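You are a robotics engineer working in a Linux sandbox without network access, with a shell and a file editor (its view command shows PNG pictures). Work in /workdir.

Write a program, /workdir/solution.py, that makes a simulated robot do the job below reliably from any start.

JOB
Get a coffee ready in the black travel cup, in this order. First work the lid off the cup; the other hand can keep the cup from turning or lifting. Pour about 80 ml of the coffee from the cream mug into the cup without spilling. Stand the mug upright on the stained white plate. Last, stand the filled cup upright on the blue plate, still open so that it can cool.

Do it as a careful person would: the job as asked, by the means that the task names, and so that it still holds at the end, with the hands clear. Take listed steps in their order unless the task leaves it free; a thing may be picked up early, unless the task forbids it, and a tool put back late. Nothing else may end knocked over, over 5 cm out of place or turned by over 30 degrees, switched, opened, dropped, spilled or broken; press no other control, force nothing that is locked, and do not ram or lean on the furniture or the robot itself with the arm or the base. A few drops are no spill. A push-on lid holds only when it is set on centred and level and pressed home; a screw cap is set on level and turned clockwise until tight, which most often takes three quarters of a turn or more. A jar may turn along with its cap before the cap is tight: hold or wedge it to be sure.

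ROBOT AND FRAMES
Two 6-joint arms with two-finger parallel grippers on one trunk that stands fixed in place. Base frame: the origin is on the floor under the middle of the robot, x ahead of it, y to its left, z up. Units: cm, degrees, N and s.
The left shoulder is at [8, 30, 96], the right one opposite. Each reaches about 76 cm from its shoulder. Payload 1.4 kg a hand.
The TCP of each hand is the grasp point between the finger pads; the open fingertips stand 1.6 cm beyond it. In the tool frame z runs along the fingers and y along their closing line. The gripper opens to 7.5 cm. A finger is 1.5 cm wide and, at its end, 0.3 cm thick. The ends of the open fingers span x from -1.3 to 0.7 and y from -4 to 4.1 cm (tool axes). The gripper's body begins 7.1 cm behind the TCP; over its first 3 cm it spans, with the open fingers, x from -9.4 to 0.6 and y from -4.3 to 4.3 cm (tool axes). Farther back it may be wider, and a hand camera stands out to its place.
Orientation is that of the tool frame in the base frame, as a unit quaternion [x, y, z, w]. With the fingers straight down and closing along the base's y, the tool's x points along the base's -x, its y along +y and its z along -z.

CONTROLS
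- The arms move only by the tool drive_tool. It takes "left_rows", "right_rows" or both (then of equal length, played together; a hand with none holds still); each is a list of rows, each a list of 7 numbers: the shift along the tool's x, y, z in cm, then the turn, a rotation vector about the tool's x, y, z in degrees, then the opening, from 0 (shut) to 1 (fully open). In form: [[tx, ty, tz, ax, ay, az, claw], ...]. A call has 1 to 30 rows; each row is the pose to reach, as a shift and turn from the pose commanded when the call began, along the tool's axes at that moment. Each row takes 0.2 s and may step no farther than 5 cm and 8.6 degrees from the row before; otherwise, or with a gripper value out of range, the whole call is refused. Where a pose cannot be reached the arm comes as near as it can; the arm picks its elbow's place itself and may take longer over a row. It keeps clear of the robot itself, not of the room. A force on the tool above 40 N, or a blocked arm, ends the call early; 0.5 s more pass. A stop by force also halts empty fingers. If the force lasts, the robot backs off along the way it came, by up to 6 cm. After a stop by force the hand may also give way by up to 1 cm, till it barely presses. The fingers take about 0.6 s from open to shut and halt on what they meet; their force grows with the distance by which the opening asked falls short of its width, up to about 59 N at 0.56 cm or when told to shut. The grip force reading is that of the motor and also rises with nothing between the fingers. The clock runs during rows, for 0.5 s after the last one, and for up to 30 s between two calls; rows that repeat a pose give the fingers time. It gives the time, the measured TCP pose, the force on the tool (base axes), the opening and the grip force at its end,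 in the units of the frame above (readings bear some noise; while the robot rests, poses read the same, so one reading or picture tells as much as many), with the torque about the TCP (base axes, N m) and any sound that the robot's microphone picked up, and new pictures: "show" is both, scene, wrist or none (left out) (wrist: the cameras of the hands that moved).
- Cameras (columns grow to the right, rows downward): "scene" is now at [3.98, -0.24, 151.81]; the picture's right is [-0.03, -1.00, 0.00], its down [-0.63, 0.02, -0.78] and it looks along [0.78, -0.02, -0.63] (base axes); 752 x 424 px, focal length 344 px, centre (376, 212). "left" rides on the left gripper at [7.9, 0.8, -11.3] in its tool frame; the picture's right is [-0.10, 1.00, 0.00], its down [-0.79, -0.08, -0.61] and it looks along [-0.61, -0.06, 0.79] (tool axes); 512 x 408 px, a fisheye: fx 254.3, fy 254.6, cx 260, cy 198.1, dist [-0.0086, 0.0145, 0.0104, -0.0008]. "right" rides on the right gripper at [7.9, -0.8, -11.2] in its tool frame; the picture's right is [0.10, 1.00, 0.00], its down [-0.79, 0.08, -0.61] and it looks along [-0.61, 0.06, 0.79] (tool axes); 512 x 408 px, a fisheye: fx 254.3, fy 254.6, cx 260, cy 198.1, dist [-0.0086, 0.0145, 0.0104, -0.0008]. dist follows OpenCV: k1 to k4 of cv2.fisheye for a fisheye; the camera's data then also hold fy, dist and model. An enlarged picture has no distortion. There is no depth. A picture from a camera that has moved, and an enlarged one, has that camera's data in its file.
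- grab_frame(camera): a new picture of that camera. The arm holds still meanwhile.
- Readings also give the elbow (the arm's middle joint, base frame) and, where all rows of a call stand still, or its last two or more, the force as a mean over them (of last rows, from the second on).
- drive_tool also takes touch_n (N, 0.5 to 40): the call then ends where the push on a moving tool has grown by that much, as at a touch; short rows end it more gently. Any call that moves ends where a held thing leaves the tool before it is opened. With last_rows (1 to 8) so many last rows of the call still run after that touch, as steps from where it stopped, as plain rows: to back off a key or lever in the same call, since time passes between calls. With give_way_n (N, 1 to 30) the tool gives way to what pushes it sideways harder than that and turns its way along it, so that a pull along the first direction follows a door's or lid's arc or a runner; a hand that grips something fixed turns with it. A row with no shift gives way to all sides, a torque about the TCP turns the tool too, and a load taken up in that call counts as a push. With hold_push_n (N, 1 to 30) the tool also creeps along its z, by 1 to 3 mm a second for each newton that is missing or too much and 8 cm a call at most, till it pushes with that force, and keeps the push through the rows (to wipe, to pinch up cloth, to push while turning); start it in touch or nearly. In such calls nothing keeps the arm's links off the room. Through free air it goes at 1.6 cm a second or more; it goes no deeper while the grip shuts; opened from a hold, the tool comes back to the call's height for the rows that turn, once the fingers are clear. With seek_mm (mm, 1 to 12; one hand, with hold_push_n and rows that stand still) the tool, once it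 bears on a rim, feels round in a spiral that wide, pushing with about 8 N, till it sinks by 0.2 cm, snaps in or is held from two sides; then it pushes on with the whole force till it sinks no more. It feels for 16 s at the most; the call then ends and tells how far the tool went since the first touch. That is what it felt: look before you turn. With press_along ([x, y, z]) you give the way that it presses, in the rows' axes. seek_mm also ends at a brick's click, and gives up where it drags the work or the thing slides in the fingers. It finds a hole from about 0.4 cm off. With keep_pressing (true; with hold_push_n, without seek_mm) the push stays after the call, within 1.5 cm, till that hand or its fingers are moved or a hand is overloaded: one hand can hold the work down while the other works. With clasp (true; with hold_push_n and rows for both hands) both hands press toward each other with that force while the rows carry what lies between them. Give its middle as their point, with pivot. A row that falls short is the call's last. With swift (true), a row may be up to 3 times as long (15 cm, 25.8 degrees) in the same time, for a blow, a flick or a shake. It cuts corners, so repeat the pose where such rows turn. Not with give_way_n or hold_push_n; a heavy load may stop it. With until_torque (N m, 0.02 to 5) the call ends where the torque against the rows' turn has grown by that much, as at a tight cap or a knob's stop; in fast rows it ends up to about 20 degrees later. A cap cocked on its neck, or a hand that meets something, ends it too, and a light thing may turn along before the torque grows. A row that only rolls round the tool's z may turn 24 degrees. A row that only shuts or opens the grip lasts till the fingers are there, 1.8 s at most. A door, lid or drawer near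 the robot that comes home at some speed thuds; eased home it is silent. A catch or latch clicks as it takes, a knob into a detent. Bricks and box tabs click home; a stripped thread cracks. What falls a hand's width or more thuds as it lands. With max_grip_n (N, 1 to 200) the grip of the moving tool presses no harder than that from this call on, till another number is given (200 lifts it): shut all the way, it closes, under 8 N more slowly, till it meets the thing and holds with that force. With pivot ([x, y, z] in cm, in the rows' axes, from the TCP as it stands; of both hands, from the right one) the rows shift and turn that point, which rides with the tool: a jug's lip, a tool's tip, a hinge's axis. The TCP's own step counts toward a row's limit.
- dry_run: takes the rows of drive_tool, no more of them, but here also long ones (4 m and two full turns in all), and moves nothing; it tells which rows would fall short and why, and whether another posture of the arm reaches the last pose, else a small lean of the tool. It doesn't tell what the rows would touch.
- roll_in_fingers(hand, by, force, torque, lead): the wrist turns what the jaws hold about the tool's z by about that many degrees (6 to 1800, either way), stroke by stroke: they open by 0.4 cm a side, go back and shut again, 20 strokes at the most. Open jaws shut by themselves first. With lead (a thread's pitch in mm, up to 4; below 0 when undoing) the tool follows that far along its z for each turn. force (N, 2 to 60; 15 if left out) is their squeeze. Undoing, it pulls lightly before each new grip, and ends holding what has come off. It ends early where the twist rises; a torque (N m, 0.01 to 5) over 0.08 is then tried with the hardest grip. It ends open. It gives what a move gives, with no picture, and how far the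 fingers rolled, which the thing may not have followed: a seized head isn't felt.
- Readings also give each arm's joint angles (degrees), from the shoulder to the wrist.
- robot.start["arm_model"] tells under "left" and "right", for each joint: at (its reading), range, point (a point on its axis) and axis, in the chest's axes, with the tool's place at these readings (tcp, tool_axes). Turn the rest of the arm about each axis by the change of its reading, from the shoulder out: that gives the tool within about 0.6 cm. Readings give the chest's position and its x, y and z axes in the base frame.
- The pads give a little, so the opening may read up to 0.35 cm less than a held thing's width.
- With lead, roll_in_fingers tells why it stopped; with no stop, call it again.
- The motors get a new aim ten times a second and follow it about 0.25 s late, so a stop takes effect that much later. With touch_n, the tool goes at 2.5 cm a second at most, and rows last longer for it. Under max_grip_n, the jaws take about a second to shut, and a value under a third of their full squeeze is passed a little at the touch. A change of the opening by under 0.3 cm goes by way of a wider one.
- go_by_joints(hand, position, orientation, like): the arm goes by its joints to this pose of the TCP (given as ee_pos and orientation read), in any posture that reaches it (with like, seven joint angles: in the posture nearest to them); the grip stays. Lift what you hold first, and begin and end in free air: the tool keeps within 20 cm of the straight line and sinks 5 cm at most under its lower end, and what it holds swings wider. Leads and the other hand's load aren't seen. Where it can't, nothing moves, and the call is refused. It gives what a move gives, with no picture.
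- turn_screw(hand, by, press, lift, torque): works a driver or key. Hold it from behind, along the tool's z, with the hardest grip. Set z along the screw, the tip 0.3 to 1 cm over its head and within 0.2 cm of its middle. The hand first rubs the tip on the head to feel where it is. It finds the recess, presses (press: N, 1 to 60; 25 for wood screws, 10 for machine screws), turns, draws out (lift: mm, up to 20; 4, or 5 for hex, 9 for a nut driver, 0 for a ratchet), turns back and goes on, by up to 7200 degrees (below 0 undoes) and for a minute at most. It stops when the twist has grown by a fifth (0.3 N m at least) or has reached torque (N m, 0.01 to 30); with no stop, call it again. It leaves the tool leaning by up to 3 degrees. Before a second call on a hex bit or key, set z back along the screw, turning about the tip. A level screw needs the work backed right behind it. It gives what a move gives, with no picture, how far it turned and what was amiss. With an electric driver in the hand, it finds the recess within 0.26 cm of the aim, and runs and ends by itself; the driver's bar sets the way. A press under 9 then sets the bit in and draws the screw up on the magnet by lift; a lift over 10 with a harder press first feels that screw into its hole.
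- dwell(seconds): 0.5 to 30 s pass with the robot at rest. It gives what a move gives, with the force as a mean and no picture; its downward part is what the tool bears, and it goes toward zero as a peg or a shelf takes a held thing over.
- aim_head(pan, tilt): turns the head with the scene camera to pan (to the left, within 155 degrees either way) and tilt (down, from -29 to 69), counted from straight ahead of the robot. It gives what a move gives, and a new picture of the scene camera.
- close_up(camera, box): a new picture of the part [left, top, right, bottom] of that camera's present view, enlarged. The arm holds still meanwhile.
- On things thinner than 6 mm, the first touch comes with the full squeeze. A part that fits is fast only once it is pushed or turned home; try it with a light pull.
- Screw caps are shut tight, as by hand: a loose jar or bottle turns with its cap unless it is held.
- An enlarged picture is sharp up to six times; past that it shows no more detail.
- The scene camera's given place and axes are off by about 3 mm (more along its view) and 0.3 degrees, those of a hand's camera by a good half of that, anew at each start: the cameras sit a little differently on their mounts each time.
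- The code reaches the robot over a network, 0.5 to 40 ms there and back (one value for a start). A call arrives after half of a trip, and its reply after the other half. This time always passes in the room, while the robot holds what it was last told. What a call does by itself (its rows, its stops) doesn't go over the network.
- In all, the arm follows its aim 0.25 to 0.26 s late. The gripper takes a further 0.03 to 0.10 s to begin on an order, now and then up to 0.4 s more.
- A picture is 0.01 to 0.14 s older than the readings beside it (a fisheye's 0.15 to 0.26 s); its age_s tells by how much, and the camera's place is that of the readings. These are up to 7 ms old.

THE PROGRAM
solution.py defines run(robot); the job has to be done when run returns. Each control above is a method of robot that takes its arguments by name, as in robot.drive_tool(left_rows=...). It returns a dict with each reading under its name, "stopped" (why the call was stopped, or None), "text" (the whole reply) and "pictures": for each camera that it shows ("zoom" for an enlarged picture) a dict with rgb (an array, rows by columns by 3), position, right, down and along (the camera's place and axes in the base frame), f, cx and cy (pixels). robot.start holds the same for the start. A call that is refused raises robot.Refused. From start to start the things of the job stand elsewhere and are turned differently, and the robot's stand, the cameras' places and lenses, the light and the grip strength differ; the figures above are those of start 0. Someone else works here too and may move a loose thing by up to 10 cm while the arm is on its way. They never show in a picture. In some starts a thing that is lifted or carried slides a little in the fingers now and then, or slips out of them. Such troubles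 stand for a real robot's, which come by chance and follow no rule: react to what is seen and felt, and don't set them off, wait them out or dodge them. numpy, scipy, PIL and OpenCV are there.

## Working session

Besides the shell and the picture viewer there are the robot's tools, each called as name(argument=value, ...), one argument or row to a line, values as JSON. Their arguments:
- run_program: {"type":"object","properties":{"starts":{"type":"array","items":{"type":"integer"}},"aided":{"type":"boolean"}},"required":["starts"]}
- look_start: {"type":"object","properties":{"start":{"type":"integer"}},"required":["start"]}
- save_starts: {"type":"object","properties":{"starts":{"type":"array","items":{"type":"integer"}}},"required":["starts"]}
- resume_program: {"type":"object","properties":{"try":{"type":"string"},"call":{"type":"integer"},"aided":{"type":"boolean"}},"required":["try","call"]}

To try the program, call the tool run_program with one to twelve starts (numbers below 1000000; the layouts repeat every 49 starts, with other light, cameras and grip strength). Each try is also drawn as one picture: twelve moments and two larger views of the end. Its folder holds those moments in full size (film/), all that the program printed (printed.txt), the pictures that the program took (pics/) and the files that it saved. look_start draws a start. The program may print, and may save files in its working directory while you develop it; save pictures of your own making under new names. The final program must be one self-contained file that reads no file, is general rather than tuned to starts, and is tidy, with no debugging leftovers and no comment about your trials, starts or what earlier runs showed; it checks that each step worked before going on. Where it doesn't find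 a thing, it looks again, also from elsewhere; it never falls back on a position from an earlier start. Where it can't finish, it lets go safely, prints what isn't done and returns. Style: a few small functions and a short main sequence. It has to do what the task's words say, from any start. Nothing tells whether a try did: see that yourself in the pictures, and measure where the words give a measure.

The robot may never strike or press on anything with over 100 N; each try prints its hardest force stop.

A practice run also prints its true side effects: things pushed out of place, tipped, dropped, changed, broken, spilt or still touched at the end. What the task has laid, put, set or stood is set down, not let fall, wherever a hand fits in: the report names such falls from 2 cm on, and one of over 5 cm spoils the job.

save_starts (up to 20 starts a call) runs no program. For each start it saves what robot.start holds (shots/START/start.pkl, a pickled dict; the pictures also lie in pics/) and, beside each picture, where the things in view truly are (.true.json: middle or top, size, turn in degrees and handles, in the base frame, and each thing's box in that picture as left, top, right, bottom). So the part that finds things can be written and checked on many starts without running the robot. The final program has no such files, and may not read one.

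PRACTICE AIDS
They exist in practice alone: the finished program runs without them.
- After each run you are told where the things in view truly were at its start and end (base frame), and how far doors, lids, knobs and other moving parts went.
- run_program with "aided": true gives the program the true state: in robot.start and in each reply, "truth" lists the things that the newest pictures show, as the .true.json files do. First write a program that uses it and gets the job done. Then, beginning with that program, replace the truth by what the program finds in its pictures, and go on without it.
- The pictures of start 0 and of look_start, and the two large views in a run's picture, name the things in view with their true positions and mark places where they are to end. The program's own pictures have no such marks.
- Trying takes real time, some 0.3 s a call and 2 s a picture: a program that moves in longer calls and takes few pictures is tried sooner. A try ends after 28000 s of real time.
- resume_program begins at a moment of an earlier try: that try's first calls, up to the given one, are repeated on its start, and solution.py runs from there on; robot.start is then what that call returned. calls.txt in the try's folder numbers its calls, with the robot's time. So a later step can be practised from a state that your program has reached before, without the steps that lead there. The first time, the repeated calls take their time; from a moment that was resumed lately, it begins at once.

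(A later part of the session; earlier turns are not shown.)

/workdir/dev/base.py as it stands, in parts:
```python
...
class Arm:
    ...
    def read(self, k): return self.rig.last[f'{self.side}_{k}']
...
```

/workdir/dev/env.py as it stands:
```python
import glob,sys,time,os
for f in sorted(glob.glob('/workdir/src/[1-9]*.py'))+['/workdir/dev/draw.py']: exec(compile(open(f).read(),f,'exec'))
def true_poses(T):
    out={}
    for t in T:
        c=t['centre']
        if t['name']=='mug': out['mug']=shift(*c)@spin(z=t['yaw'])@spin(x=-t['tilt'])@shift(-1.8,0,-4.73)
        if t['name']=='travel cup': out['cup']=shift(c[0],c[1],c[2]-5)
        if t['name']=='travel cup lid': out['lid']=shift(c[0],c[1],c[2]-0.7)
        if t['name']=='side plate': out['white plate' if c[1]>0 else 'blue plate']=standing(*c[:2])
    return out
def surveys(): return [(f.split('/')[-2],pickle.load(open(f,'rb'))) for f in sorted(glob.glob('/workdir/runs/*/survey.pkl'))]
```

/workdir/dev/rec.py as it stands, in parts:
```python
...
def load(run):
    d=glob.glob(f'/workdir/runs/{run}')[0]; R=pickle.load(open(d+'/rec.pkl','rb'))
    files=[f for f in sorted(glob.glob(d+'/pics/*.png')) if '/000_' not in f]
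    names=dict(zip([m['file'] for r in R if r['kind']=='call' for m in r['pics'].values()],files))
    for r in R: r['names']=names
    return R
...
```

```bash
cd /workdir && cat src/6_rig.py src/7_steps.py
```

```text
# ---------------------------------------------------------------- the robot

class Rig:
    """The robot with its latest readings and what it knows of the room."""

    def __init__(self, robot):
        self.robot, self.now = robot, dict(robot.start)
        self.arms = {LEFT: Arm(self, 'left', LEFT), RIGHT: Arm(self, 'right', RIGHT)}
        self.room, self.wide = Room(None, {}), None
        self.shapes = {name: thing.shapes[0] for name, thing in THINGS.items()}
        self.volumes, self.doubted = [], {}

    @property
    def shut(self):
        return self.shapes['cup'] is SHUT_CUP

    @property
    def poured(self):
        return self.volumes[0] - self.volumes[-1] if self.volumes else 0.0

    def call(self, control, **arguments):
        try:
            reply = getattr(self.robot, control)(**arguments)
        except self.robot.Refused as refusal:
            raise Setback(refusal) from refusal
        self.now.update(reply)
        return reply

    def drive(self, **arguments):
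        reply = self.call('drive_tool', **arguments)
        if reply['stopped']:
            for arm in self.arms.values():
                if arm.name + '_rows' in arguments:
                    arm.goal, arm.trim = arm.pose, np.zeros(6)
                    arm.aim = arm.aim_for(arm.goal, arm.weight)
            raise Setback(reply['stopped'])
        return reply

    def zoom(self, point, half):
        """An enlarged picture of the scene that reaches this far above and below the point."""
        size = np.array(self.wide['rgb'].shape[1::-1])
        reach = size / size[1] * half * self.wide['f'] / ((point - self.wide['position']) @ self.wide['along'])
        middle = np.clip(project(self.wide, point), reach, size - reach)
        box = np.r_[middle - reach, middle + reach].round().astype(int).tolist()
        return self.call('close_up', camera='scene', box=box)['pictures']['zoom']

    def covers(self, name):
        """Balls that fill whatever may hide this thing."""
        poses = {arm.move.name: arm.goal @ inv(arm.grasp) for arm in self.arms.values() if arm.move}
        poses.update(self.room.without('lid').poses)
        things = [balls_at(pose, THINGS[other].balls) for other, pose in poses.items() if other != name]
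        return np.vstack([arm.body() for arm in self.arms.values()] + things)

    def match(self, name, guess):
        """Look closely whether the thing stands about here, and if so note its place."""
        _, radius, height = THINGS[name].posts[0]
        guess, balls = self.room.resting(name, guess), self.covers(name)
        pic = self.zoom(apply(guess, [0, 0, height / 2]), max(9, radius + 2))
        shapes = [self.shapes[name]] if self.volumes else THINGS[name].shapes
        pose, share, shape = max(((*fit(pic, shape, guess, balls, 36), shape) for shape in shapes), key=itemgetter(1))
        if share > 0.55:
            self.room.poses[name] = self.room.resting(name, with_handle(pic, pose) if name == 'mug' else pose)
            self.shapes[name] = shape
        return share > 0.55

    def find(self, name):
        if name in self.room.poses and self.match(name, self.room.poses[name]):
            return True
        places = scan(self.wide, self.shapes[name], self.room.edge, self.covers(name))
        return any(self.match(name, place) for place in places)

    def survey(self):
        """Take the arms out of the view and find everything, turning the head if need be."""
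        for arm in self.arms.values():
            arm.park()
        missing = [name for name in THINGS if name != 'lid']
        for pan, tilt in (0, 46), (22, 44), (-22, 44), (0, 58):
            self.wide = self.call('aim_head', pan=pan, tilt=tilt)['pictures']['scene']
            self.room.edge = self.room.edge or worktop_edge(self.wide)
            missing = [name for name in missing if not self.find(name)]
            if not missing:
                return self.shut or self.find('lid')
        raise Setback(f'the {missing[0]} is not in sight')

    def confirm(self, *names):
        """Make sure that these things still stand where they stood, as far as that can be told past the arms."""
        for name in names:
            shape, known, balls = self.shapes[name], self.room.poses[name], self.covers(name)
            points = outline(self.wide, shape, known)[0]
            wrongly_doubted = name in self.doubted and apart(self.doubted[name], known) < 0.8
            if hidden(self.wide, points, balls).mean() < 0.65 and not wrongly_doubted:
                pic = self.zoom(points.mean(0), max(9, THINGS[name].posts[0][1] + 2))
                pose, share = fit(pic, shape, known, balls, 9)
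                if share < 0.4 or norm(np.cross((pose - known)[:3, 3], unit(known[:3, 3] - pic['position']))) > 1:
                    self.doubted[name] = known
                    raise Setback(f'the {name} is no longer where it was')

    def hand_picture(self, arm):
        pic = self.call('grab_frame', camera=arm.name)['pictures'][arm.name]
        offset = camera_shift(pic, arm.pose, arm.width) if arm.claw else None
        arm.camera_shifts += [] if offset is None else [offset]
        pic['position'] = pic['position'] + arm.pose[:3, 1] * np.median(arm.camera_shifts or [0])
        return pic

    def sight(self, arm, name, expected, span):
        """The thing's pose by the hand's camera, and so with the same error as the arm's readings."""
        pic, depths = self.hand_picture(arm), 1 + np.array([0, -span, span]) / 450
        pose, share = fit(pic, self.shapes[name], expected, self.covers(name), span, (2, 2, 2, 5), depths)
        if share < 0.4:
            raise Setback(f'the {name} is not where the hand expects it')
        return pose

    def droop(self, arm):
        """By how many degrees the mug has swung down between the pads that hold its handle."""
        self.call('dwell', seconds=1.5)
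        pic, balls = self.hand_picture(arm), self.covers('mug')
        guesses = [arm.pose @ PAD @ spin(y=angle) @ inv(PAD) @ arm.load for angle in range(0, 33, 8)]
        pose, share = max((fit(pic, MUG, guess, balls, 9, (0.7, 0.7, 0.7, 5)) for guess in guesses), key=itemgetter(1))
        return max(0, turn_of(inv(pose) @ arm.pose @ arm.load)[1]) if share > 0.4 else arm.droop


# ---------------------------------------------------------------- handling

def take(rig, move):
    """Close in on a thing under the hand's own camera, and grip it."""
    arm, known = rig.arms[move.hold.side], rig.room.poses[move.name]
    out, half, home = inv(known) @ move.way
    arm.claw = move.hold.claw
    arm.fly(joints(arm.side, move.way[0]))
    rig.confirm('cup', 'mug')
    arm.swing(joints(arm.side, move.way[0]))
    seen = known
    for stage, span in (half, 45), (home, 12):
        seen = rig.sight(arm, move.name, seen, span)
        arm.way_out = seen @ out
        arm.glide(seen @ stage, 0.8)
        arm.settle()
    arm.grip(0, move.hold.force)
    arm.move, arm.load = move, inv(move.way[2]) @ move.start
    stray = (seen - known)[:2, 3]
    arm.grasp = inv(shift(*stray - np.clip(stray, -1.5, 1.5)) @ move.start) @ arm.goal
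    arm.weight_at = apply(arm.load, [0, 0, 4])
    if not holding(arm):
        raise Setback(f'the fingers have missed the {move.name}')


def holding(arm):
    return arm.move is not None and arm.move.hold.widths[0] < arm.width < arm.move.hold.widths[1]


def lift(rig, arm):
    name = arm.move.name
    rig.room, arm.trim, arm.droop = rig.room.without(name), np.zeros(6), 0.0
    arm.glide(HOVER @ arm.goal, 0.7, THINGS[name].weight + rig.poured / (100 if name == 'cup' else -100))
    if arm.move.hold.ways is BY_HANDLE.ways:
        arm.droop = rig.droop(arm)


def carry(rig, arm, end):
    """Take what the hand holds to this pose, higher by as much as it droops."""
    name = arm.move.name
    path = rig.room.route(arm.side, name, inv(arm.load), arm.goal @ inv(arm.grasp), shift(z=arm.droop / 6) @ end)
    if path is None:
        raise Setback(f'there is no free way for the {name}')
    if holding(arm):
        arm.follow(path @ arm.grasp)
    if not holding(arm):
        raise Setback(f'the {name} has slipped out of the fingers')


def release(arm):
    """Open the fingers and draw them back the way they came."""
    if arm.move:
        arm.glide(arm.goal, weight=0)
        arm.relax()
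        arm.way_out = arm.goal @ inv(arm.move.way[2]) @ arm.move.way[0]
        arm.grip(arm.move.hold.claw)
        arm.move = None
    if arm.way_out is not None:
        way_out, arm.way_out = arm.way_out, None
        arm.glide(way_out)


def put(rig, arm, end):
    """Lower what the hand holds till it bears on its support, and let go."""
    arm.glide(end @ arm.grasp, 0.6)
    arm.glide(shift(z=-1) @ end @ arm.grasp, 0.3, 0)
    rig.room.poses[arm.move.name] = rig.room.resting(arm.move.name, end)
    release(arm)


def deliver(rig, arm, end):
    carry(rig, arm, HOVER @ end)
    rig.confirm(*[name for name, pose in rig.room.without('lid').poses.items() if apart(pose, end) < 17])
    put(rig, arm, end)


def perform(rig, move):
    arm = rig.arms[move.hold.side]
    take(rig, move)
    lift(rig, arm)
    deliver(rig, arm, move.end)


def let_go(rig):
    """Put back whatever is still carried, and take the hands away."""
    laden = [arm for arm in rig.arms.values() if holding(arm) and arm.move.name not in rig.room.poses]
    free = [arm for arm in rig.arms.values() if arm not in laden]
    for arm in free:
        release(arm)
    for arm in free:
        arm.park()
    for arm in laden:
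        carry(rig, arm, HOVER @ arm.move.start)
        put(rig, arm, arm.move.start)


# ---------------------------------------------------------------- the job

def prepare(rig):
    """Move the cup and the mug, if need be, to where the hands can work on them."""
    for _ in range(5):
        move = preparation(rig.room, rig.shut)
        if not move:
            return
        perform(rig, move)
        rig.survey()


def pull_apart(rig):
    """Raise the lid and push the cup down, a little at a time, till they have parted."""
    left, right = rig.arms.values()
    gap, rest, popped = (left.pose - right.pose)[2, 3], right.goal, False
    for _ in range(12):
        rows = {}
        for arm, rise in (left, 2 if popped else 0.8), (right, 0 if popped else -0.8):
            goals = line(arm.goal, shift(z=rise) @ arm.goal, 1, 1, 4)
            rows.update(arm.rows([arm.aim_for(goal, 0) for goal in goals]))
            arm.goal = goals[-1]
        popped |= 'pop' in rig.drive(**rows)['text']
        if not (holding(left) and holding(right)):
            break
        if (left.pose - right.pose)[2, 3] - gap > 2.5:
            right.glide(rest)
            return
    raise Setback('the lid does not come off')


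def open_cup(rig):
    prepare(rig)
    left, cup = rig.arms[LEFT], rig.room.poses['cup']
    ease = opening_ease(rig.room, cup[None])[0]
    if ease.max() <= 0:
        raise Setback('the hands have no room to open the cup')
    waist, top = np.unravel_index(ease.argmax(), ease.shape)
    place = lid_place(rig.room, inv(LID_SEAT) @ BY_LID.ways[top, 2])
    take(rig, Move('cup', BY_WAIST, cup @ BY_WAIST.ways[waist], cup, None))
    take(rig, Move('cup', BY_LID, cup @ BY_LID.ways[top], cup, None))
    pull_apart(rig)
    way_out = HOVER @ cup @ BY_LID.ways[top, ::-1] @ left.load @ left.grasp
    left.move, left.droop = left.move._replace(name='lid', start=place), 0.0
    left.load, left.grasp, rig.room = left.load @ LID_SEAT, inv(LID_SEAT) @ left.grasp, rig.room.without('lid')
    left.follow(way_out)
    let_go(rig)


def aim_lip(rig, arm, yaw, tilt, rise=0.0):
    """Tip the mug beside the cup, not so far that it runs, and see where it is and what it holds.

    Returns how far its lip was off the aim, and the millilitres.
    """
    cup = shift(z=rise) @ rig.room.poses['cup']
    target = tipped(cup, yaw, tilt)
    arm.glide(tipped(cup, yaw, tilt - 6) @ arm.grasp, 0.9)
    arm.follow(line(arm.goal, target @ arm.grasp, 0.6, 2.4) + [target @ arm.grasp] * 8)
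    mug, volume = gauge(rig.zoom(apply(target, MUG_LIP), 10), target)
    arm.grasp = inv(mug) @ arm.goal
    return norm(apply(mug, MUG_LIP) - apply(target, MUG_LIP)), volume


def fill(rig, arm, yaw):
    """Pour, measuring the coffee in the mug before and after, and top up if too little has run."""
    aim_lip(rig, arm, yaw, 38, 1.5)
    readings = [aim_lip(rig, arm, yaw, 48, 0.5)[1]]
    for ready in 52, 59, 59, 59:
        for _ in range(4):
            miss, volume = aim_lip(rig, arm, yaw, ready)
            readings.append(volume)
            if len(readings) > 2 and miss < 0.6:
                break
        rig.volumes.append(np.median(readings))
        if rig.poured >= ENOUGH:
            return
        if miss > 1.2:
            raise Setback("the mug's lip does not come to rest over the cup")
        rig.confirm('cup')
        tilts = stroke(ready, rig.volumes[-1], PORTION - rig.poured)
        readings = [remainder(rig.volumes[-1], tilts)]
        arm.follow([tipped(rig.room.poses['cup'], yaw, tilt) @ arm.grasp for tilt in tilts],
                   arm.weight - (rig.volumes[-1] - readings[0]) / 100)
        rig.volumes.append(readings[0])


def pour(rig):
    """Fill the cup and, with the same grasp if that reaches, stand the mug on its plate."""
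    prepare(rig)
    arm, cup, move = rig.arms[LEFT], rig.room.poses['cup'], rig.room.easiest('mug', BY_HANDLE)
    ease = pouring_ease(rig.room, cup[None], inv(move.start) @ move.way[2])[0]
    if ease.max() <= 0:
        raise Setback('the hand has no room to pour')
    take(rig, move)
    lift(rig, arm)
    if arm.droop > 14:
        raise Setback('the mug hangs too loosely for pouring')
    yaw, grasp = POUR_YAWS[ease.argmax()], arm.grasp
    carry(rig, arm, tipped(cup, yaw, 0))
    rig.confirm('cup')
    try:
        fill(rig, arm, yaw)
    finally:
        if holding(arm):
            arm.glide(shift(z=1) @ tipped(cup, yaw, 42) @ arm.grasp)
            arm.grasp = grasp
            arm.glide(shift(z=2) @ tipped(cup, yaw, 0) @ grasp)
            arm.droop = rig.droop(arm)
    move = rig.room.best_end([(1, move)], *on_plate(rig.room, 'white plate'))
    if move:
        deliver(rig, arm, move.end)


def served(rig, name, plate):
    return apart(rig.room.poses[name], rig.room.poses[plate]) < 3


def serve(rig, name, plate, *holds):
    move = rig.room.transfer(name, holds, *on_plate(rig.room, plate))
    if not move:
        raise Setback(f'the {name} or the {plate} is out of reach')
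    perform(rig, move)


Step = namedtuple('Step', 'words done do')
JOB = [
    Step('take the lid off the cup', lambda rig: not rig.shut, open_cup),
    Step('pour the coffee', lambda rig: rig.poured >= ENOUGH, pour),
    Step('stand the mug on the white plate', lambda rig: served(rig, 'mug', 'white plate'),
         lambda rig: serve(rig, 'mug', 'white plate', BY_HANDLE, BY_RIM)),
    Step('stand the cup on the blue plate', lambda rig: served(rig, 'cup', 'blue plate'),
         lambda rig: serve(rig, 'cup', 'blue plate', BY_TOP)),
]


def run(robot):
    """Look, do the first step that is not done, and look again."""
    rig, steps = Rig(robot), JOB
    for spare in range(14, -4, -1):
        try:
            let_go(rig)
            rig.survey()
            steps = [step for step in JOB if not step.done(rig)]
            if not steps or spare <= 0:
                break
            steps[0].do(rig)
        except Setback as setback:
            print(f'Setback: {setback}.')
    print(f'About {rig.poured:.0f} ml poured.', *[f'Not done: {step.words}.' for step in steps])
```

```bash
cd /workdir && cat dev/hooks.py dev/build.sh dev/lg.sh dev/mkres.py dev/j.py dev/pic.py dev/rec.py
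```

```text
# ================================================================ logging for practice only
import pickle, time, traceback
np.set_printoptions(precision=2, suppress=True, linewidth=200)
_LOG, _REC, _N = open('log.txt', 'w'), [], [0]
_RIG = []
def _log(*a):
    print(f'[{_N[0]}]', *a, file=_LOG, flush=True)
def _truth():
    out = {}
    for t in _RIG[0].now.get('truth') or []:
        c = t['centre']
        if t['name'] == 'mug': out['mug'] = (np.array(c) - apply(spin(z=t['yaw']), [1.8, 0, 4.73]), t['yaw'], t['tilt'], t['foot_top_z'][0])
        if t['name'] == 'travel cup': out['cup'] = (np.array(c) - [0, 0, 5], 0, t['tilt'], t['foot_top_z'][0])
        if t['name'] == 'travel cup lid': out['lid'] = (np.array(c) - [0, 0, 0.7], 0, t['tilt'], t['foot_top_z'][0])
        if t['name'] == 'side plate': out['white plate' if c[1] > 0 else 'blue plate'] = (np.array(c) - [0, 0, 1], 0, t['tilt'], t['foot_top_z'][0])
    return out
def _tr(name):
    t = _truth().get(name)
    return '' if t is None else f'true {t[0].round(1)} yaw {t[1]} tilt {t[2]} foot {t[3] - COUNTER:.1f}'
def _hd(P): return f"h{yaw_of(P @ spin(y=-90)):.0f}/d{tilt_of(P) - 90:.0f}"
def _xy(P): return 'None' if P is None else f"({P[0, 3]:.1f},{P[1, 3]:.1f},{P[2, 3] - COUNTER:.1f};{yaw_of(P):.0f})"
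def _wrap(owner, name, after=None, before=None):
    d = globals()
    if owner is None and name not in d or owner is not None and not hasattr(owner, name): return
    f = d[name] if owner is None else getattr(owner, name)
    def g(*a, **k):
        if before: before(*a, **k)
        try:
            r = f(*a, **k)
        except Setback as s:
            if not hasattr(s, 'told'): s.told = 1; _log('SETBACK in', name, s, 'shares', _SH[-2:])
            raise
        if after: after(r, *a, **k)
        return r
    d.__setitem__(name, g) if owner is None else setattr(owner, name, g)
_SH = []
def _call(r, rig, control, **k):
    _RIG[:] = [rig]; _N[0] += 1
    for cam, p in (r.get('pictures') or {}).items(): p['file'] = f'{_N[0]:03d}_{cam}'
    note = [l for l in r['text'].split('\n') if not l.startswith(('t:', 'left_', 'right_', 'chest', 'head', 'taken', 'stops so')) and 'joints allow' not in l and 'pics/' not in l]
    if control == 'drive_tool' and note: _log('note', note)
    _REC.append(dict(kind='call', n=_N[0], control=control, t=rig.now['t'], real=time.time() - _T0[0], clock=time.time(), truth=r.get('truth'), now={k: v for k, v in rig.now.items() if k.startswith(('left_', 'right_'))},
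                     arms={a.name: dict(goal=a.goal, aim=a.aim, pose=a.pose, trim=a.trim.copy(), weight=a.weight, grasp=a.grasp, load=a.load) for a in rig.arms.values()}, room=dict(rig.room.poses), edge=rig.room.edge,
                     pics={c: _meta(p) for c, p in (r.get('pictures') or {}).items()}))
def _meta(p): return {k: v for k, v in p.items() if k not in ('rgb', 'colours')}
def _refine(r, pic, shape, pose, balls, expected, spread):
    _SH.append(round(float(r[1]), 2))
    _REC.append(dict(kind='refine', n=_N[0], pic=_meta(pic), shape=next(k for k, v in globals().items() if v is shape), pose=pose, balls=balls, expected=expected, spread=spread, result=r))
def _match(r, rig, name, guess, *a):
    t = _truth().get(name); P = rig.room.poses.get(name)
    _log(' match', name, _xy(P) if r else 'NO ' + _xy(guess), _SH[-len(THINGS[name].shapes):], '' if t is None or not r else f"err {(P[:3, 3] - t[0]).round(1)} {wrap(yaw_of(P) - t[1]) * (name == 'mug'):.0f} tilt {t[2]}")
def _sight(r, rig, arm, name, expected, *a):
    if r is None: return _log(' sight', arm.name, name, 'NONE', _SH[-1])
    c = [0, 0, 5]; R = arm.pose[:3, :3]
    _log(' sight', arm.name, name, _SH[-1], 'd', apply(r, c) - apply(expected, c), 'turn', turn_of(r @ inv(expected)).round(1), 'cam', np.round(arm.camera_shifts[-1:], 2), _tr(name))
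def _peek(arm, tag):
    if arm.move and 'truth' in arm.rig.robot.start and PEEK:
        arm.rig.call('grab_frame', camera=arm.name)
    if arm.move: _log(tag, arm.name, arm.move.name, 'w', arm.width, 'goal', _xy(arm.goal @ inv(arm.grasp)), 'read', _xy(arm.pose @ inv(arm.grasp)), _tr(arm.move.name) if PEEK else '')
_T0 = [0]; _wrap(Rig, 'call', _call, lambda *a, **k: _T0.__setitem__(0, time.time())); _wrap(None, 'refine', _refine); _wrap(Rig, 'match', _match); _wrap(Rig, 'sight', _sight)
_wrap(Rig, 'confirm', lambda r, rig, *n: _log(' confirm', n, _SH[-len(n):], [round(hidden(rig.wide, outline(rig.wide, rig.shapes[k], rig.room.poses[k])[0], rig.covers(k)).mean(), 2).item() for k in n]))
_wrap(Rig, 'droop', lambda r, rig, arm: _log(' droop', round(r, 1), _SH[-5:], _tr('mug')))
_wrap(Rig, 'survey', None, lambda rig: _log('SURVEY t', rig.now['t']))
_wrap(None, 'take', lambda r, rig, m: _log('taken w', rig.arms[m.hold.side].width, 'off', (inv(rig.arms[m.hold.side].goal) @ rig.arms[m.hold.side].pose)[:3, 3], 'trim', rig.arms[m.hold.side].trim),
      lambda rig, m: _log('TAKE', m.name, next(k for k, v in globals().items() if isinstance(v, Hold) and v.ways is m.hold.ways), m.hold.side, _hd(m.way[2]), _xy(m.start), '>', _xy(m.end), 'q', joints(m.hold.side, m.way[2]).round()))
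_wrap(None, 'carry', lambda r, rig, arm, end: _peek(arm, 'carried'))
_wrap(None, 'release', None, lambda arm: _peek(arm, 'release'))
_wrap(None, 'pull_apart', lambda r, rig: [_peek(a, 'parted') for a in rig.arms.values()])
_wrap(None, 'gauge', lambda r, pic, e: (_REC.append(dict(kind='gauge', n=_N[0], pic=_meta(pic), expected=e, result=r)), _log(' gauge ml', round(r[1], 1), 'tilt', round(tilt_of(e)), round(tilt_of(r[0]), 1), 'lip d', apply(r[0], MUG_LIP) - apply(e, MUG_LIP), 'turn', turn_of(inv(e) @ r[0]).round(1), 'true tilt', (_truth().get('mug') or [0] * 3)[2])))
_wrap(None, 'stroke', lambda r, *a: _log('stroke', np.round(a, 1), 'peak', r.max()))
PEEK = True
_run = run
def run(robot):
    t0 = time.time()
    import signal, threading, os
    def late(*a): raise TimeoutError('watchdog')
    try:
        signal.signal(signal.SIGALRM, late); signal.alarm(1300)
    except ValueError:
        _log('no alarm')
    dog = threading.Timer(1400, lambda: os._exit(1)); dog.daemon = True; dog.start()
    try:
        _run(robot)
    except Exception:
        print(traceback.format_exc()[-120:]); _log(traceback.format_exc())
    dog.cancel(); signal.alarm(0)
    _log('END real', round(time.time() - t0), 'sim', _RIG[0].now['t'])
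    pickle.dump(_REC, open('rec.pkl', 'wb'))
#!/bin/bash
cd /workdir
cat src/[1-9]*.py > solution.py
[ "$1" = final ] || cat dev/hooks.py >> solution.py
[ "$1" = nopeek ] && echo "PEEK = False" >> solution.py
python -m py_compile solution.py && wc -l solution.py
#!/bin/bash
# lg.sh RUN [pattern] 
grep -v "match .*plate\|SURVEY\|stops so far: .'\]" /workdir/runs/$1/log.txt | grep "${2:-.}" | sed -e 's/  */ /g' -e 's/\[ /[/g' -e 's/ \]/]/g'| cut -c1-${3:-170}
"""mkres.py RUN N body.py : solution.py that restores the rig of call N and runs _body(rig)."""
exec(open('/workdir/dev/rec.py').read())
run,N,body=sys.argv[1],int(sys.argv[2]),sys.argv[3]
R=[r for r in pickle.load(open(f'/workdir/runs/{run}/rec.pkl','rb')) if r['kind']=='call']
r=[x for x in R if x['n']==N][0]; nx=[x for x in R if x['n']==N+1][0]; wide=[x for x in R if x['n']<=N and x['control']=='aim_head'][-1]['pics']['scene']
L=lambda v: v.tolist() if isinstance(v,np.ndarray) else {k:L(x) for k,x in v.items()} if isinstance(v,dict) else float(v) if isinstance(v,np.floating) else v
os.system('/workdir/dev/build.sh '+(sys.argv[4] if len(sys.argv)>4 else ''))
open('/workdir/solution.py','a').write(f'''
def _run(robot):
    rig = Rig(robot); _RIG[:] = [rig]
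    A = lambda v: np.array(v) if isinstance(v, list) else v
    for arm in rig.arms.values():
        for k, v in {L(r['arms'])}[arm.name].items(): k == 'pose' or setattr(arm, k, A(v))
    rig.room = Room({r['edge']}, {{k: A(v) for k, v in {L(nx['room'])}.items()}})
    rig.wide = {{k: A(v) for k, v in {L(wide)}.items()}}; rig.wide['rgb'] = np.zeros((424, 752, 3), np.uint8)
    for arm in rig.arms.values(): arm.claw = 0 if rig.now[arm.name + '_grasp_force'] > 20 else 1; arm.weight_at = apply(arm.load, [0, 0, 4]) if arm.load is not None else arm.weight_at
    _body(rig)
'''+open(body).read())
exec(open('/workdir/dev/rec.py').read())
np.set_printoptions(precision=1,suppress=True,linewidth=200)
run,side,a,b=sys.argv[1:5]; s=1 if side=='left' else -1
for r in load(run):
    if r['kind']=='call' and int(a)<=r['n']<=int(b) and r['control']in('drive_tool','dwell'):
        A=r['arms'][side]; g=joints(s,A['goal']); n=r['now']; print(r['n'],f"t{r['t']:.0f}",'goal',g.round(),'aim-g',joints(s,A['aim'])-g,'q-g',joints(s,A['pose'])-g,n[side+'_force'],n[side+'_gripper_width'],n[side+'_grasp_force'])
exec(open('/workdir/dev/rec.py').read())
ims=[];lab=[]
for spec in sys.argv[2:]:
    run,ns=spec.split(':'); names=load(run)[0]['names']
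    for n in ns.split(','):
        f=[v for k,v in names.items() if int(k[:3])==int(n)][0]; im=cv2.imread(f); h=int(sys.argv[1])
        im=cv2.resize(im,(im.shape[1]*h//im.shape[0],h),interpolation=cv2.INTER_AREA); w=h*5//4; x=(im.shape[1]-w)//2; im=im[:,x:x+w].copy()
        cv2.putText(im,f'{run} {n}',(3,12),0,0.45,(0,0,255),1); ims.append(im)
c=min(len(ims),1500//ims[0].shape[1]); ims+=[0*ims[0]]*(-len(ims)%c)
cv2.imwrite('/workdir/pics/m.png',np.vstack([np.hstack(ims[i:i+c]) for i in range(0,len(ims),c)]))
exec(open('/workdir/dev/env.py').read())
def load(run):
    d=glob.glob(f'/workdir/runs/{run}')[0]; R=pickle.load(open(d+'/rec.pkl','rb'))
    files=[f for f in sorted(glob.glob(d+'/pics/*.png')) if '/000_' not in f]
    names=dict(zip([m['file'] for r in R if r['kind']=='call' for m in r['pics'].values()],files))
    for r in R: r['names']=names
    return R
def getpic(r,meta=None):
    p=dict(meta or r['pic']); p['rgb']=cv2.imread(r['names'][p['file']])[:,:,::-1].copy(); return p
if __name__=='__main__' and sys.argv[0].endswith('rec.py'):
    ims=[];lab=[]
    for spec in sys.argv[1:]:
        run,ns=spec.split(':'); ns=[int(n) for n in ns.split(',')]
        for r in load(run):
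            if r['kind']=='refine' and r['n'] in ns:
                ims.append(draw(getpic(r),[(globals()[r['shape']],r['result'][0])],450,0.7,r['balls'])); lab.append(f"{run} {r['n']} {r['shape']} {r['result'][1]:.2f}")
    sheet(ims,4,labels=lab)
```

```bash
cd /workdir && ls runs/020_start10 && dev/lg.sh 020_start10 . 170 | tail -120
```

```text
calls.txt
film
film.png
log.txt
pics
printed.txt
rec.pkl
solution.py
[155] match cup (45.6,-7.8,0.0;0) [0.84, 0.43] err [-0.1 0. 0.] 0 tilt 0
[156] match mug (57.6,7.3,0.0;179) [0.88] err [0.1 -0.1 0.] -0 tilt 0
[156] TAKE cup BY_WAIST -1 h92/d46 (45.6,-7.8,0.0;0) > None q [10. 31. 89. 53. 43. 102.]
[159] confirm ('cup', 'mug') [0.88, 0.84] [0.0, 0.0]
[161] sight right cup 0.8 d [-0.15 0.24 0.04] turn [0.4 1.1 0.] cam [0.04] true [45.7 -7.8 91.4] yaw 0 tilt 0 foot 0.0
[163] sight right cup 0.69 d [0.22 -0.08 -0.05] turn [0.2 -0. -0.] cam [0.06] true [45.7 -7.8 91.4] yaw 0 tilt 0 foot 0.0
[167] taken w 5.71 off [0.09 0.12 0.05] trim [0.3 0.8 -1.1 0.55 -0.52 -0.55]
[167] TAKE cup BY_LID 1 h-85/d25 (45.6,-7.8,0.0;0) > None q [-32. 28. 81. 18. -46. 29.]
[170] confirm ('cup', 'mug') [0.69, 0.69] [0.1, 0.73]
[172] sight left cup 0.58 d [-0.18 -0.36 0.53] turn [0.2 -0.7 -0.] cam [0.16] true [45.5 -7.8 91.4] yaw 0 tilt 0 foot 0.0
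[175] sight left cup 0.59 d [0.1 -0.04 0.22] turn [-0.2 -0.5 -0.] cam [0.16] true [45.5 -7.8 91.4] yaw 0 tilt 0 foot 0.0
[177] taken w 7.1 off [-0.04 0.09 -0.06] trim [-0.15 0.74 -0.45 -0.37 0.45 -0.45]
[179] note ['heard: pop']
[182] parted left cup w 7.1 goal (45.6,-7.8,3.6;0) read (45.9,-7.8,3.4;0) true [45.5 -7.6 91.4] yaw 0 tilt 0 foot 0.0
[183] parted right cup w 5.71 goal (45.6,-7.8,0.0;-0) read (45.6,-7.4,0.0;0) true [45.5 -7.6 91.4] yaw 0 tilt 0 foot 0.0
[185] release right cup w 5.71 goal (45.6,-7.8,0.0;-0) read (45.6,-7.4,0.0;0) true [45.5 -7.6 91.4] yaw 0 tilt 0 foot 0.0
[193] carried left lid w 7.1 goal (42.0,4.5,5.0;55) read (42.6,4.2,4.8;55) true [42.9 4. 96.4] yaw 0 tilt 14 foot 3.9
[196] release left lid w 7.1 goal (42.0,4.5,-0.0;55) read (42.5,4.2,0.5;55) true [42.8 4. 92.2] yaw 0 tilt 13 foot -0.2
[206] match cup (45.2,-7.6,0.0;0) [0.33, 0.79] err [-0.3 0.1 0.] 0 tilt 0
[207] match mug (57.6,7.3,0.0;179) [0.9] err [0.1 -0.1 0.] -0 tilt 0
[208] match lid (43.0,3.9,0.0;0) [0.89] 
[208] TAKE mug BY_HANDLE 1 h-1/d43 (57.6,7.3,0.0;179) > None q [-33. 22. 94. 22. 23. -23.]
[211] confirm ('cup', 'mug') [0.89, 0.83] [0.0, 0.43]
[213] sight left mug 0.87 d [-0.4 -0.14 0.1] turn [0.7 -3.9 -0.] cam [0.1] true [57.5 7.4 91.4] yaw 179.0 tilt 0 foot 0.0
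[216] sight left mug 0.98 d [1.04 0.11 0.15] turn [-1.1 4.9 -0.] cam [0.08] true [57.5 7.4 91.4] yaw 179.0 tilt 0 foot 0.0
[219] taken w 1.37 off [0.02 -0. 0.02] trim [0.22 0.78 -0.6 0.8 -0.27 0.08]
[222] droop 0.4 [1.0, 0.96, 0.79, 0.47, 0.42] true [57.8 7.2 94.7] yaw -180.0 tilt 0 foot 3.2
[224] carried left mug w 1.37 goal (52.7,2.0,4.1;142) read (53.1,1.3,4.3;142) true [53. 1.4 95.2] yaw 143.0 tilt 1 foot 3.7
[225] confirm ('cup',) [0.7] [0.0]
[228] gauge ml 97.0 tilt 38 37.2 lip d [0.5 -0.07 -0.22] turn [0.8 -0.5 0.] true tilt 37
[231] gauge ml 115.8 tilt 48 46.7 lip d [-0.1 -0.15 -0.45] turn [1.3 -1. 0.] true tilt 47
[234] gauge ml 117.3 tilt 52 52.2 lip d [0.03 -0.01 -0.1] turn [-0.2 -0.2 -0.] true tilt 52
[237] gauge ml 120.2 tilt 52 52.0 lip d [0.06 -0.05 -0.15] turn [0. -0.2 -0.] true tilt 52
[238] confirm ('cup',) [0.84] [0.0]
[238] stroke [52. 117.3 80.] peak 83.0
[242] gauge ml 40.0 tilt 59 58.7 lip d [-0.27 -0.02 0.56] turn [0.3 -0.9 0.] true tilt 59
[245] gauge ml 40.3 tilt 59 59.1 lip d [-0.23 0.16 0.7] turn [-0.1 0.3 -0.] true tilt 60
[248] gauge ml 38.7 tilt 59 59.5 lip d [-0.44 0.02 0.35] turn [-0.5 -0.3 -0.] true tilt 60
[252] droop 1.2 [1.0, 1.0, 0.91, 0.41, 0.54] true [52.8 1.6 96.7] yaw 142.0 tilt 1 foot 5.1
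[254] carried left mug w 1.37 goal (48.4,24.7,4.9;-180) read (48.9,24.2,5.2;179) true [48.7 24.3 96.5] yaw -180.0 tilt 1 foot 5.1
[255] confirm ('white plate',) [0.98] [0.43]
[258] release left mug w 1.37 goal (48.4,24.7,-0.3;-180) read (48.8,24.4,0.6;180) true [48.6 24.5 92.1] yaw -179.0 tilt 1 foot 0.5
[268] match cup (45.2,-7.6,0.0;0) [0.94, 0.82] err [-0.3 0.1 0.] 0 tilt 0
[269] match mug (48.9,24.2,0.7;-177) [0.8] err [0.2 -0.2 0.] 2 tilt 0
[270] match lid (43.0,3.9,0.0;0) [0.92] 
[270] TAKE cup BY_TOP -1 h-30/d40 (45.2,-7.6,0.0;0) > (52.2,-38.8,0.7;0) q [42. 25. 78. 57. -47. 64.]
[274] confirm ('cup', 'mug') [0.92, 0.82] [1.0, 0.0]
[276] sight right cup 0.98 d [0.63 -1.32 -0.7] turn [-4.6 4.1 -0.] cam [0.02] true [45.5 -7.7 91.4] yaw 0 tilt 0 foot 0.0
[279] sight right cup 1.0 d [-0.05 0.02 0.15] turn [1.4 2.6 -0.3] cam [0.02] true [45.5 -7.7 91.4] yaw 0 tilt 0 foot 0.0
[281] taken w 6.38 off [-0.04 0.1 0.07] trim [-0.07 0.52 -0.27 -0.63 -0.23 -0.88]
[283] note ['stopped in row 4 (right hand): the held thing left the tool; the commanded pose is now the measured one']
[283] SETBACK in carry stopped in row 4 (right hand): the held thing left the tool; the commanded pose is now the measured one shares [0.98, 1.0]
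[284] release right cup w 2.91 goal (45.8,-9.3,4.6;-0) read (45.8,-9.3,4.6;-0) true [45.5 -8.4 91.4] yaw 0 tilt 0 foot 0.0
[295] match cup NO (38.5,3.6,0.0;0) [0.97, 0.26] 
[296] match mug (48.9,24.2,0.7;-177) [0.8] err [0.2 -0.2 0.] 2 tilt 0
[298] match cup NO (38.5,4.0,0.0;0) [0.8, 0.3] 
[300] match cup NO (38.1,2.8,0.0;0) [0.3, 0.24] 
[302] match cup NO (37.8,3.2,0.0;0) [0.24, 0.2] 
[302] SETBACK in survey the cup is not in sight shares [0.24, 0.2]
[306] match cup NO (38.1,3.2,0.0;0) [0.98, 0.24] 
[307] match mug (48.9,24.2,0.7;-177) [0.8] err [0.2 -0.2 0.] 2 tilt 0
[309] match cup NO (38.5,4.0,0.0;0) [0.8, 0.29] 
[311] match cup NO (38.1,2.8,0.0;0) [0.29, 0.23] 
[313] match cup NO (37.8,3.2,0.0;0) [0.23, 0.23] 
[313] SETBACK in survey the cup is not in sight shares [0.23, 0.23]
[317] match cup NO (40.1,3.6,0.0;0) [0.99, 0.13] 
[318] match mug (48.9,24.2,0.7;-177) [0.79] err [0.2 -0.2 0.] 2 tilt 0
[320] match cup NO (40.1,4.0,0.0;0) [0.79, 0.14] 
[322] match cup NO (38.1,2.8,0.0;0) [0.14, 0.24] 
[324] match cup NO (40.1,3.6,0.0;0) [0.24, 0.15] 
[324] SETBACK in survey the cup is not in sight shares [0.24, 0.15]
[328] match cup NO (39.0,3.6,0.0;0) [0.98, 0.16] 
[329] match mug (48.9,24.2,0.7;-177) [0.81] err [0.2 -0.2 0.] 2 tilt 0
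[331] match cup NO (38.5,4.0,0.0;0) [0.81, 0.32] 
[333] match cup NO (38.1,2.8,0.0;0) [0.32, 0.24] 
[335] match cup NO (37.8,3.2,0.0;0) [0.24, 0.18] 
[335] SETBACK in survey the cup is not in sight shares [0.24, 0.18]
[339] match cup NO (38.1,3.2,0.0;0) [0.97, 0.22] 
[340] match mug (48.9,24.2,0.7;-177) [0.79] err [0.2 -0.2 0.] 2 tilt 0
[342] match cup NO (40.1,4.0,0.0;0) [0.79, 0.16] 
[344] match cup NO (38.1,2.8,0.0;0) [0.16, 0.24] 
[346] match cup NO (37.8,3.2,0.0;0) [0.24, 0.23] 
[346] SETBACK in survey the cup is not in sight shares [0.24, 0.23]
[350] match cup NO (39.0,3.6,0.0;0) [0.97, 0.17] 
[351] match mug (48.9,24.2,0.7;-177) [0.84] err [0.2 -0.2 0.] 2 tilt 0
[353] match cup NO (38.5,4.0,0.0;0) [0.84, 0.31] 
[355] match cup NO (38.1,2.8,0.0;0) [0.31, 0.23] 
[357] match cup NO (41.0,4.0,0.0;0) [0.23, 0.15] 
[357] SETBACK in survey the cup is not in sight shares [0.23, 0.15]
[361] match cup NO (40.1,3.6,0.0;0) [0.98, 0.13] 
[362] match mug (48.9,24.2,0.7;-177) [0.83] err [0.2 -0.2 0.] 2 tilt 0
[364] match cup NO (38.5,4.0,0.0;0) [0.83, 0.3] 
[366] match cup NO (38.1,2.8,0.0;0) [0.3, 0.24] 
[368] match cup NO (37.8,3.2,0.0;0) [0.24, 0.21] 
[368] SETBACK in survey the cup is not in sight shares [0.24, 0.21]
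[372] match cup NO (40.1,3.6,0.0;0) [0.98, 0.12] 
[373] match mug (48.9,24.2,0.7;-177) [0.82] err [0.2 -0.2 0.] 2 tilt 0
[375] match cup NO (38.5,4.0,0.0;0) [0.82, 0.3] 
[377] match cup NO (38.1,2.8,0.0;0) [0.3, 0.23] 
[379] match cup NO (37.8,3.2,0.0;0) [0.23, 0.23] 
[379] SETBACK in survey the cup is not in sight shares [0.23, 0.23]
[383] match cup NO (40.1,3.6,0.0;0) [0.99, 0.15] 
[384] match mug (49.0,24.2,0.7;-177) [0.83] err [0.3 -0.2 0.] 2 tilt 0
[386] match cup NO (39.0,4.0,0.0;0) [0.83, 0.16] 
[388] match cup NO (38.1,2.8,0.0;0) [0.16, 0.23] 
[390] match cup NO (41.0,4.0,0.0;0) [0.23, 0.15] 
[390] SETBACK in survey the cup is not in sight shares [0.23, 0.15]
[394] match cup NO (38.1,3.2,0.0;0) [0.99, 0.23] 
[395] match mug (49.0,24.2,0.7;-177) [0.8] err [0.3 -0.2 0.] 2 tilt 0
[397] match cup NO (38.5,4.0,0.0;0) [0.8, 0.3] 
[399] match cup NO (38.1,2.8,0.0;0) [0.3, 0.24] 
[401] match cup NO (37.8,3.2,0.0;0) [0.24, 0.23] 
[401] SETBACK in survey the cup is not in sight shares [0.24, 0.23]
[405] match cup NO (40.1,3.6,0.0;0) [0.98, 0.15] 
[406] match mug (48.9,24.2,0.7;-177) [0.79] err [0.2 -0.2 0.] 2 tilt 0
[408] match cup NO (38.5,4.0,0.0;0) [0.79, 0.32] 
[410] match cup NO (38.1,2.8,0.0;0) [0.32, 0.27] 
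[412] match cup NO (40.1,3.6,0.0;0) [0.27, 0.15] 
[412] SETBACK in survey the cup is not in sight shares [0.27, 0.15]
[412] END real 1361 sim 703.7
```

```bash
cd /workdir && cat runs/020_start10/printed.txt | tail -20; sed -n 278,292p runs/020_start10/calls.txt | cut -c1-300; python dev/pic.py 400 020_start10:276,279,284,268,242,245
```

```text
Setback: the mug has slipped out of the fingers.
Setback: stopped in row 2 (left hand): the held thing left the tool; the commanded pose is now the measured one.
Setback: the mug is no longer where it was.
Setback: the cup is not where the hand expects it.
Setback: stopped in row 4 (right hand): the held thing left the tool; the commanded pose is now the measured one.
Setback: the cup is not in sight.
Setback: the cup is not in sight.
Setback: the cup is not in sight.
Setback: the cup is not in sight.
Setback: the cup is not in sight.
Setback: the cup is not in sight.
Setback: the cup is not in sight.
Setback: the cup is not in sight.
Setback: the cup is not in sight.
Setback: the cup is not in sight.
Setback: the cup is not in sight.
About 78 ml poured. Not done: stand the cup on the blue plate.
278 463.5 s drive_tool
279 463.6 s grab_frame
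280 465.2 s drive_tool
281 466.8 s drive_tool
282 468.5 s drive_tool
283 469.7 s drive_tool
284 469.8 s grab_frame
285 471.3 s drive_tool
286 472.0 s drive_tool
287 478.0 s drive_tool
288 479.7 s drive_tool
289 485.1 s drive_tool
290 490.4 s drive_tool
291 493.6 s drive_tool
292 494.6 s aim_head
```

View /workdir/pics/m.png

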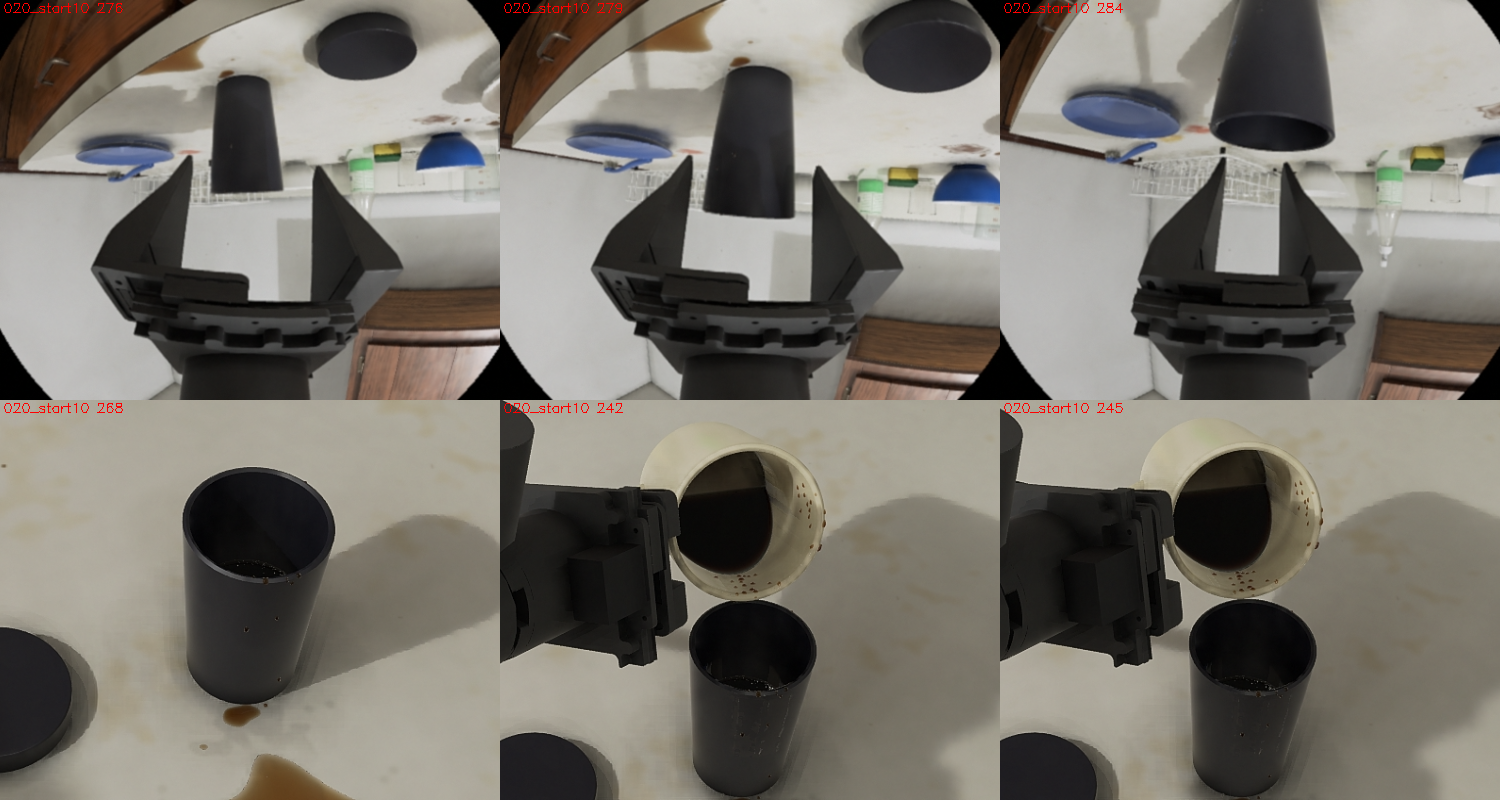

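```bash
cd /workdir && for s in 0 5 7 14; do echo == $s; dev/lg.sh 020_start$s "gauge\|stroke\|match cup" 130 | tail -16; done; python - <<'E'
exec(open('/workdir/dev/rec.py').read())
R=load('020_start10')
for r in R:
    if r['kind']=='call' and r['n'] in range(262,270): print(r['n'],r['control'],[r['names'][m['file']] for m in r['pics'].values()])
E
```

```text
== 0
[10] match cup (60.2,-11.4,0.0;0) [0.98, 0.59] err [-0.9 0.1 0.] 0 tilt 0
[39] match cup (60.2,-11.4,0.0;0) [0.95, 0.57] err [-0.9 0.1 0.] 0 tilt 0
[68] match cup (56.7,-9.2,0.0;0) [0.95, 0.56] err [-0.9 0. 0.] 0 tilt 0
[90] match cup (56.7,-9.1,0.0;0) [0.95, 0.35] err [-0.9 0. 0.] 0 tilt 0
[127] match cup (55.0,-8.4,0.0;0) [0.95, 0.59] err [-0.7 0. 0.] 0 tilt 0
[187] match cup (54.0,-8.2,0.0;0) [0.6, 0.9] err [-0.4 0. 0.] 0 tilt 0
[211] gauge ml 123.8 tilt 38 39.8 lip d [0.36 -0.25 0.83] turn [-1.6 -3.6 0.] true tilt 40
[214] gauge ml 118.2 tilt 48 46.4 lip d [-0.06 -0.36 -1.01] turn [1.6 -0.6 0.] true tilt 46
[217] gauge ml 119.7 tilt 52 52.3 lip d [0.23 0.1 0.08] turn [-0.3 0.1 0.] true tilt 52
[220] gauge ml 121.6 tilt 52 51.7 lip d [0.04 0.06 -0.31] turn [0.3 -0.6 0.] true tilt 52
[221] stroke [52. 119.7 80.] peak 82.5
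[225] gauge ml 42.8 tilt 59 60.1 lip d [-0.11 0.01 1.02] turn [-1.1 0. 0.] true tilt 60
[228] gauge ml 38.3 tilt 59 60.1 lip d [0.08 -0.25 0.16] turn [-1.1 -2.7 0.] true tilt 59
[248] match cup (53.6,-8.1,0.0;0) [0.83, 0.94] err [-0.8 0.1 0.] 0 tilt 0
[282] match cup (66.3,-35.7,0.7;0) [0.88, 0.84] err [-1.2 0.3 0.1] 0 tilt 0
== 5
[8] match cup (44.9,-1.5,0.0;0) [0.88, 0.51] err [-0.3 -0.2 0.] 0 tilt 0
[37] match cup (44.8,-1.5,0.0;0) [0.88, 0.34] err [-0.4 -0.2 0.] 0 tilt 0
[92] match cup (44.7,-0.9,0.0;0) [0.6, 0.82] err [0.1 -0.2 0.] 0 tilt 0
[123] match cup (44.7,-0.9,0.0;0) [0.58, 0.8] err [0.1 -0.2 0.] 0 tilt 0
[150] gauge ml 95.9 tilt 38 37.5 lip d [-0.13 0.29 0.76] turn [0.6 3. 0.] true tilt 37
[153] gauge ml 118.5 tilt 48 46.4 lip d [-0.19 -0.29 -0.86] turn [1.6 -1.5 0.] true tilt 46
[156] gauge ml 117.6 tilt 52 51.4 lip d [-0.16 -0.11 -0.02] turn [0.6 -0.2 -0.] true tilt 52
[159] gauge ml 119.7 tilt 52 52.3 lip d [0.15 0.09 -0.44] turn [-0.3 -0.1 0.] true tilt 52
[160] stroke [52. 118.5 80.] peak 82.5
[164] gauge ml 39.9 tilt 59 59.2 lip d [-0.33 -0.15 0.34] turn [-0.2 -0.2 -0.] true tilt 59
[167] gauge ml 39.3 tilt 59 59.7 lip d [-0.3 0.06 0.47] turn [-0.7 -0.3 0.] true tilt 59
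[187] match cup (44.7,-0.9,0.0;0) [0.91, 0.8] err [0.1 -0.2 0.] 0 tilt 0
[217] match cup (46.7,-39.2,0.7;0) [0.93, 0.7] err [-0.6 0.2 0.1] 0 tilt 0
== 7
[9] match cup (50.5,-16.0,0.0;0) [0.86, 0.52] err [0. 0.4 0.] 0 tilt 0
[42] match cup (50.5,-16.0,0.0;0) [0.85, 0.49] err [0. 0.4 0.] 0 tilt 0
[104] match cup (50.3,-16.4,0.0;0) [0.48, 0.81] err [0.4 0.2 0.] 0 tilt 0
[127] gauge ml 103.5 tilt 38 40.1 lip d [0.83 -0.15 0.17] turn [-2.1 -1.6 0.] true tilt 40
[130] gauge ml 115.9 tilt 48 47.3 lip d [0.16 -0.33 -1.08] turn [0.8 -1.9 0.] true tilt 47
[133] gauge ml 117.8 tilt 52 52.3 lip d [0.1 0.26 0.09] turn [-0.3 -0.5 0.] true tilt 52
[136] gauge ml 116.0 tilt 52 52.1 lip d [0.05 -0.12 -0.22] turn [-0.1 0.3 0.] true tilt 52
[137] stroke [52. 116. 80.] peak 83.0
[141] gauge ml 42.1 tilt 59 59.8 lip d [0.01 0.03 0.19] turn [-0.8 -0.2 0.] true tilt 59
[144] gauge ml 53.6 tilt 59 64.5 lip d [-0.24 0.3 0.45] turn [-5.4 -3.4 0.] true tilt 58
[164] match cup (49.8,-16.2,0.0;0) [0.95, 0.82] err [-0.1 0.4 0.] 0 tilt 0
[194] match cup (70.6,-26.5,0.7;0) [0.94, 0.8] err [-0.2 0.6 0.1] 0 tilt 0
== 14
[38] match cup (57.4,-10.6,0.0;0) [0.88, 0.36] err [-0. 0.6 0.] 0 tilt 0
[99] match cup (56.9,-11.0,0.0;0) [0.55, 0.86] err [-0.2 0.7 0.] 0 tilt 0
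[124] gauge ml 124.1 tilt 38 40.4 lip d [0.71 -0.06 0.79] turn [-2.3 -1.4 0.] true tilt 40
[127] gauge ml 118.3 tilt 48 47.7 lip d [-0.25 -0.11 -0.87] turn [0.3 -1. 0.] true tilt 47
[130] gauge ml 121.6 tilt 52 51.8 lip d [0.45 0.02 -0.47] turn [0.3 -1. 0.] true tilt 51
[133] gauge ml 131.7 tilt 52 53.6 lip d [0.36 -0.03 -0.13] turn [-1.6 -1.4 0.] true tilt 52
[134] stroke [52. 121.6 80.] peak 82.0
[138] gauge ml 56.4 tilt 59 58.2 lip d [-0.05 0.03 0.39] turn [0.8 2.1 0.] true tilt 57
[141] gauge ml 51.8 tilt 59 58.8 lip d [-0.08 -0.03 -0.02] turn [0.2 0. 0.] true tilt 58
[142] stroke [59. 51.8 10.2] peak 79.0
[146] gauge ml 43.4 tilt 59 59.6 lip d [0.2 -0.05 0.24] turn [-0.5 -3.2 0.] true tilt 58
[149] SETBACK in gauge the coffee in the mug cannot be made out shares [0.86, 0.85]
[168] match cup (56.8,-11.1,0.0;0) [0.91, 0.85] err [-0.2 0.6 0.] 0 tilt 0
[207] match cup (56.8,-11.1,0.0;0) [0.88, 0.82] err [-0.2 0.6 0.] 0 tilt 0
[239] match cup (56.8,-11.1,0.0;0) [0.88, 0.82] err [-0.2 0.6 0.] 0 tilt 0
[269] match cup (65.5,-36.2,0.7;0) [0.91, 0.73] err [-0.3 0.9 0.1] 0 tilt 0
262 drive_tool []
263 drive_tool []
264 drive_tool []
265 aim_head ['/workdir/runs/020_start10/pics/300_scene.png']
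266 close_up ['/workdir/runs/020_start10/pics/301_zoom.png']
267 close_up ['/workdir/runs/020_start10/pics/302_zoom.png']
268 close_up ['/workdir/runs/020_start10/pics/303_zoom.png']
269 close_up ['/workdir/runs/020_start10/pics/304_zoom.png']
```

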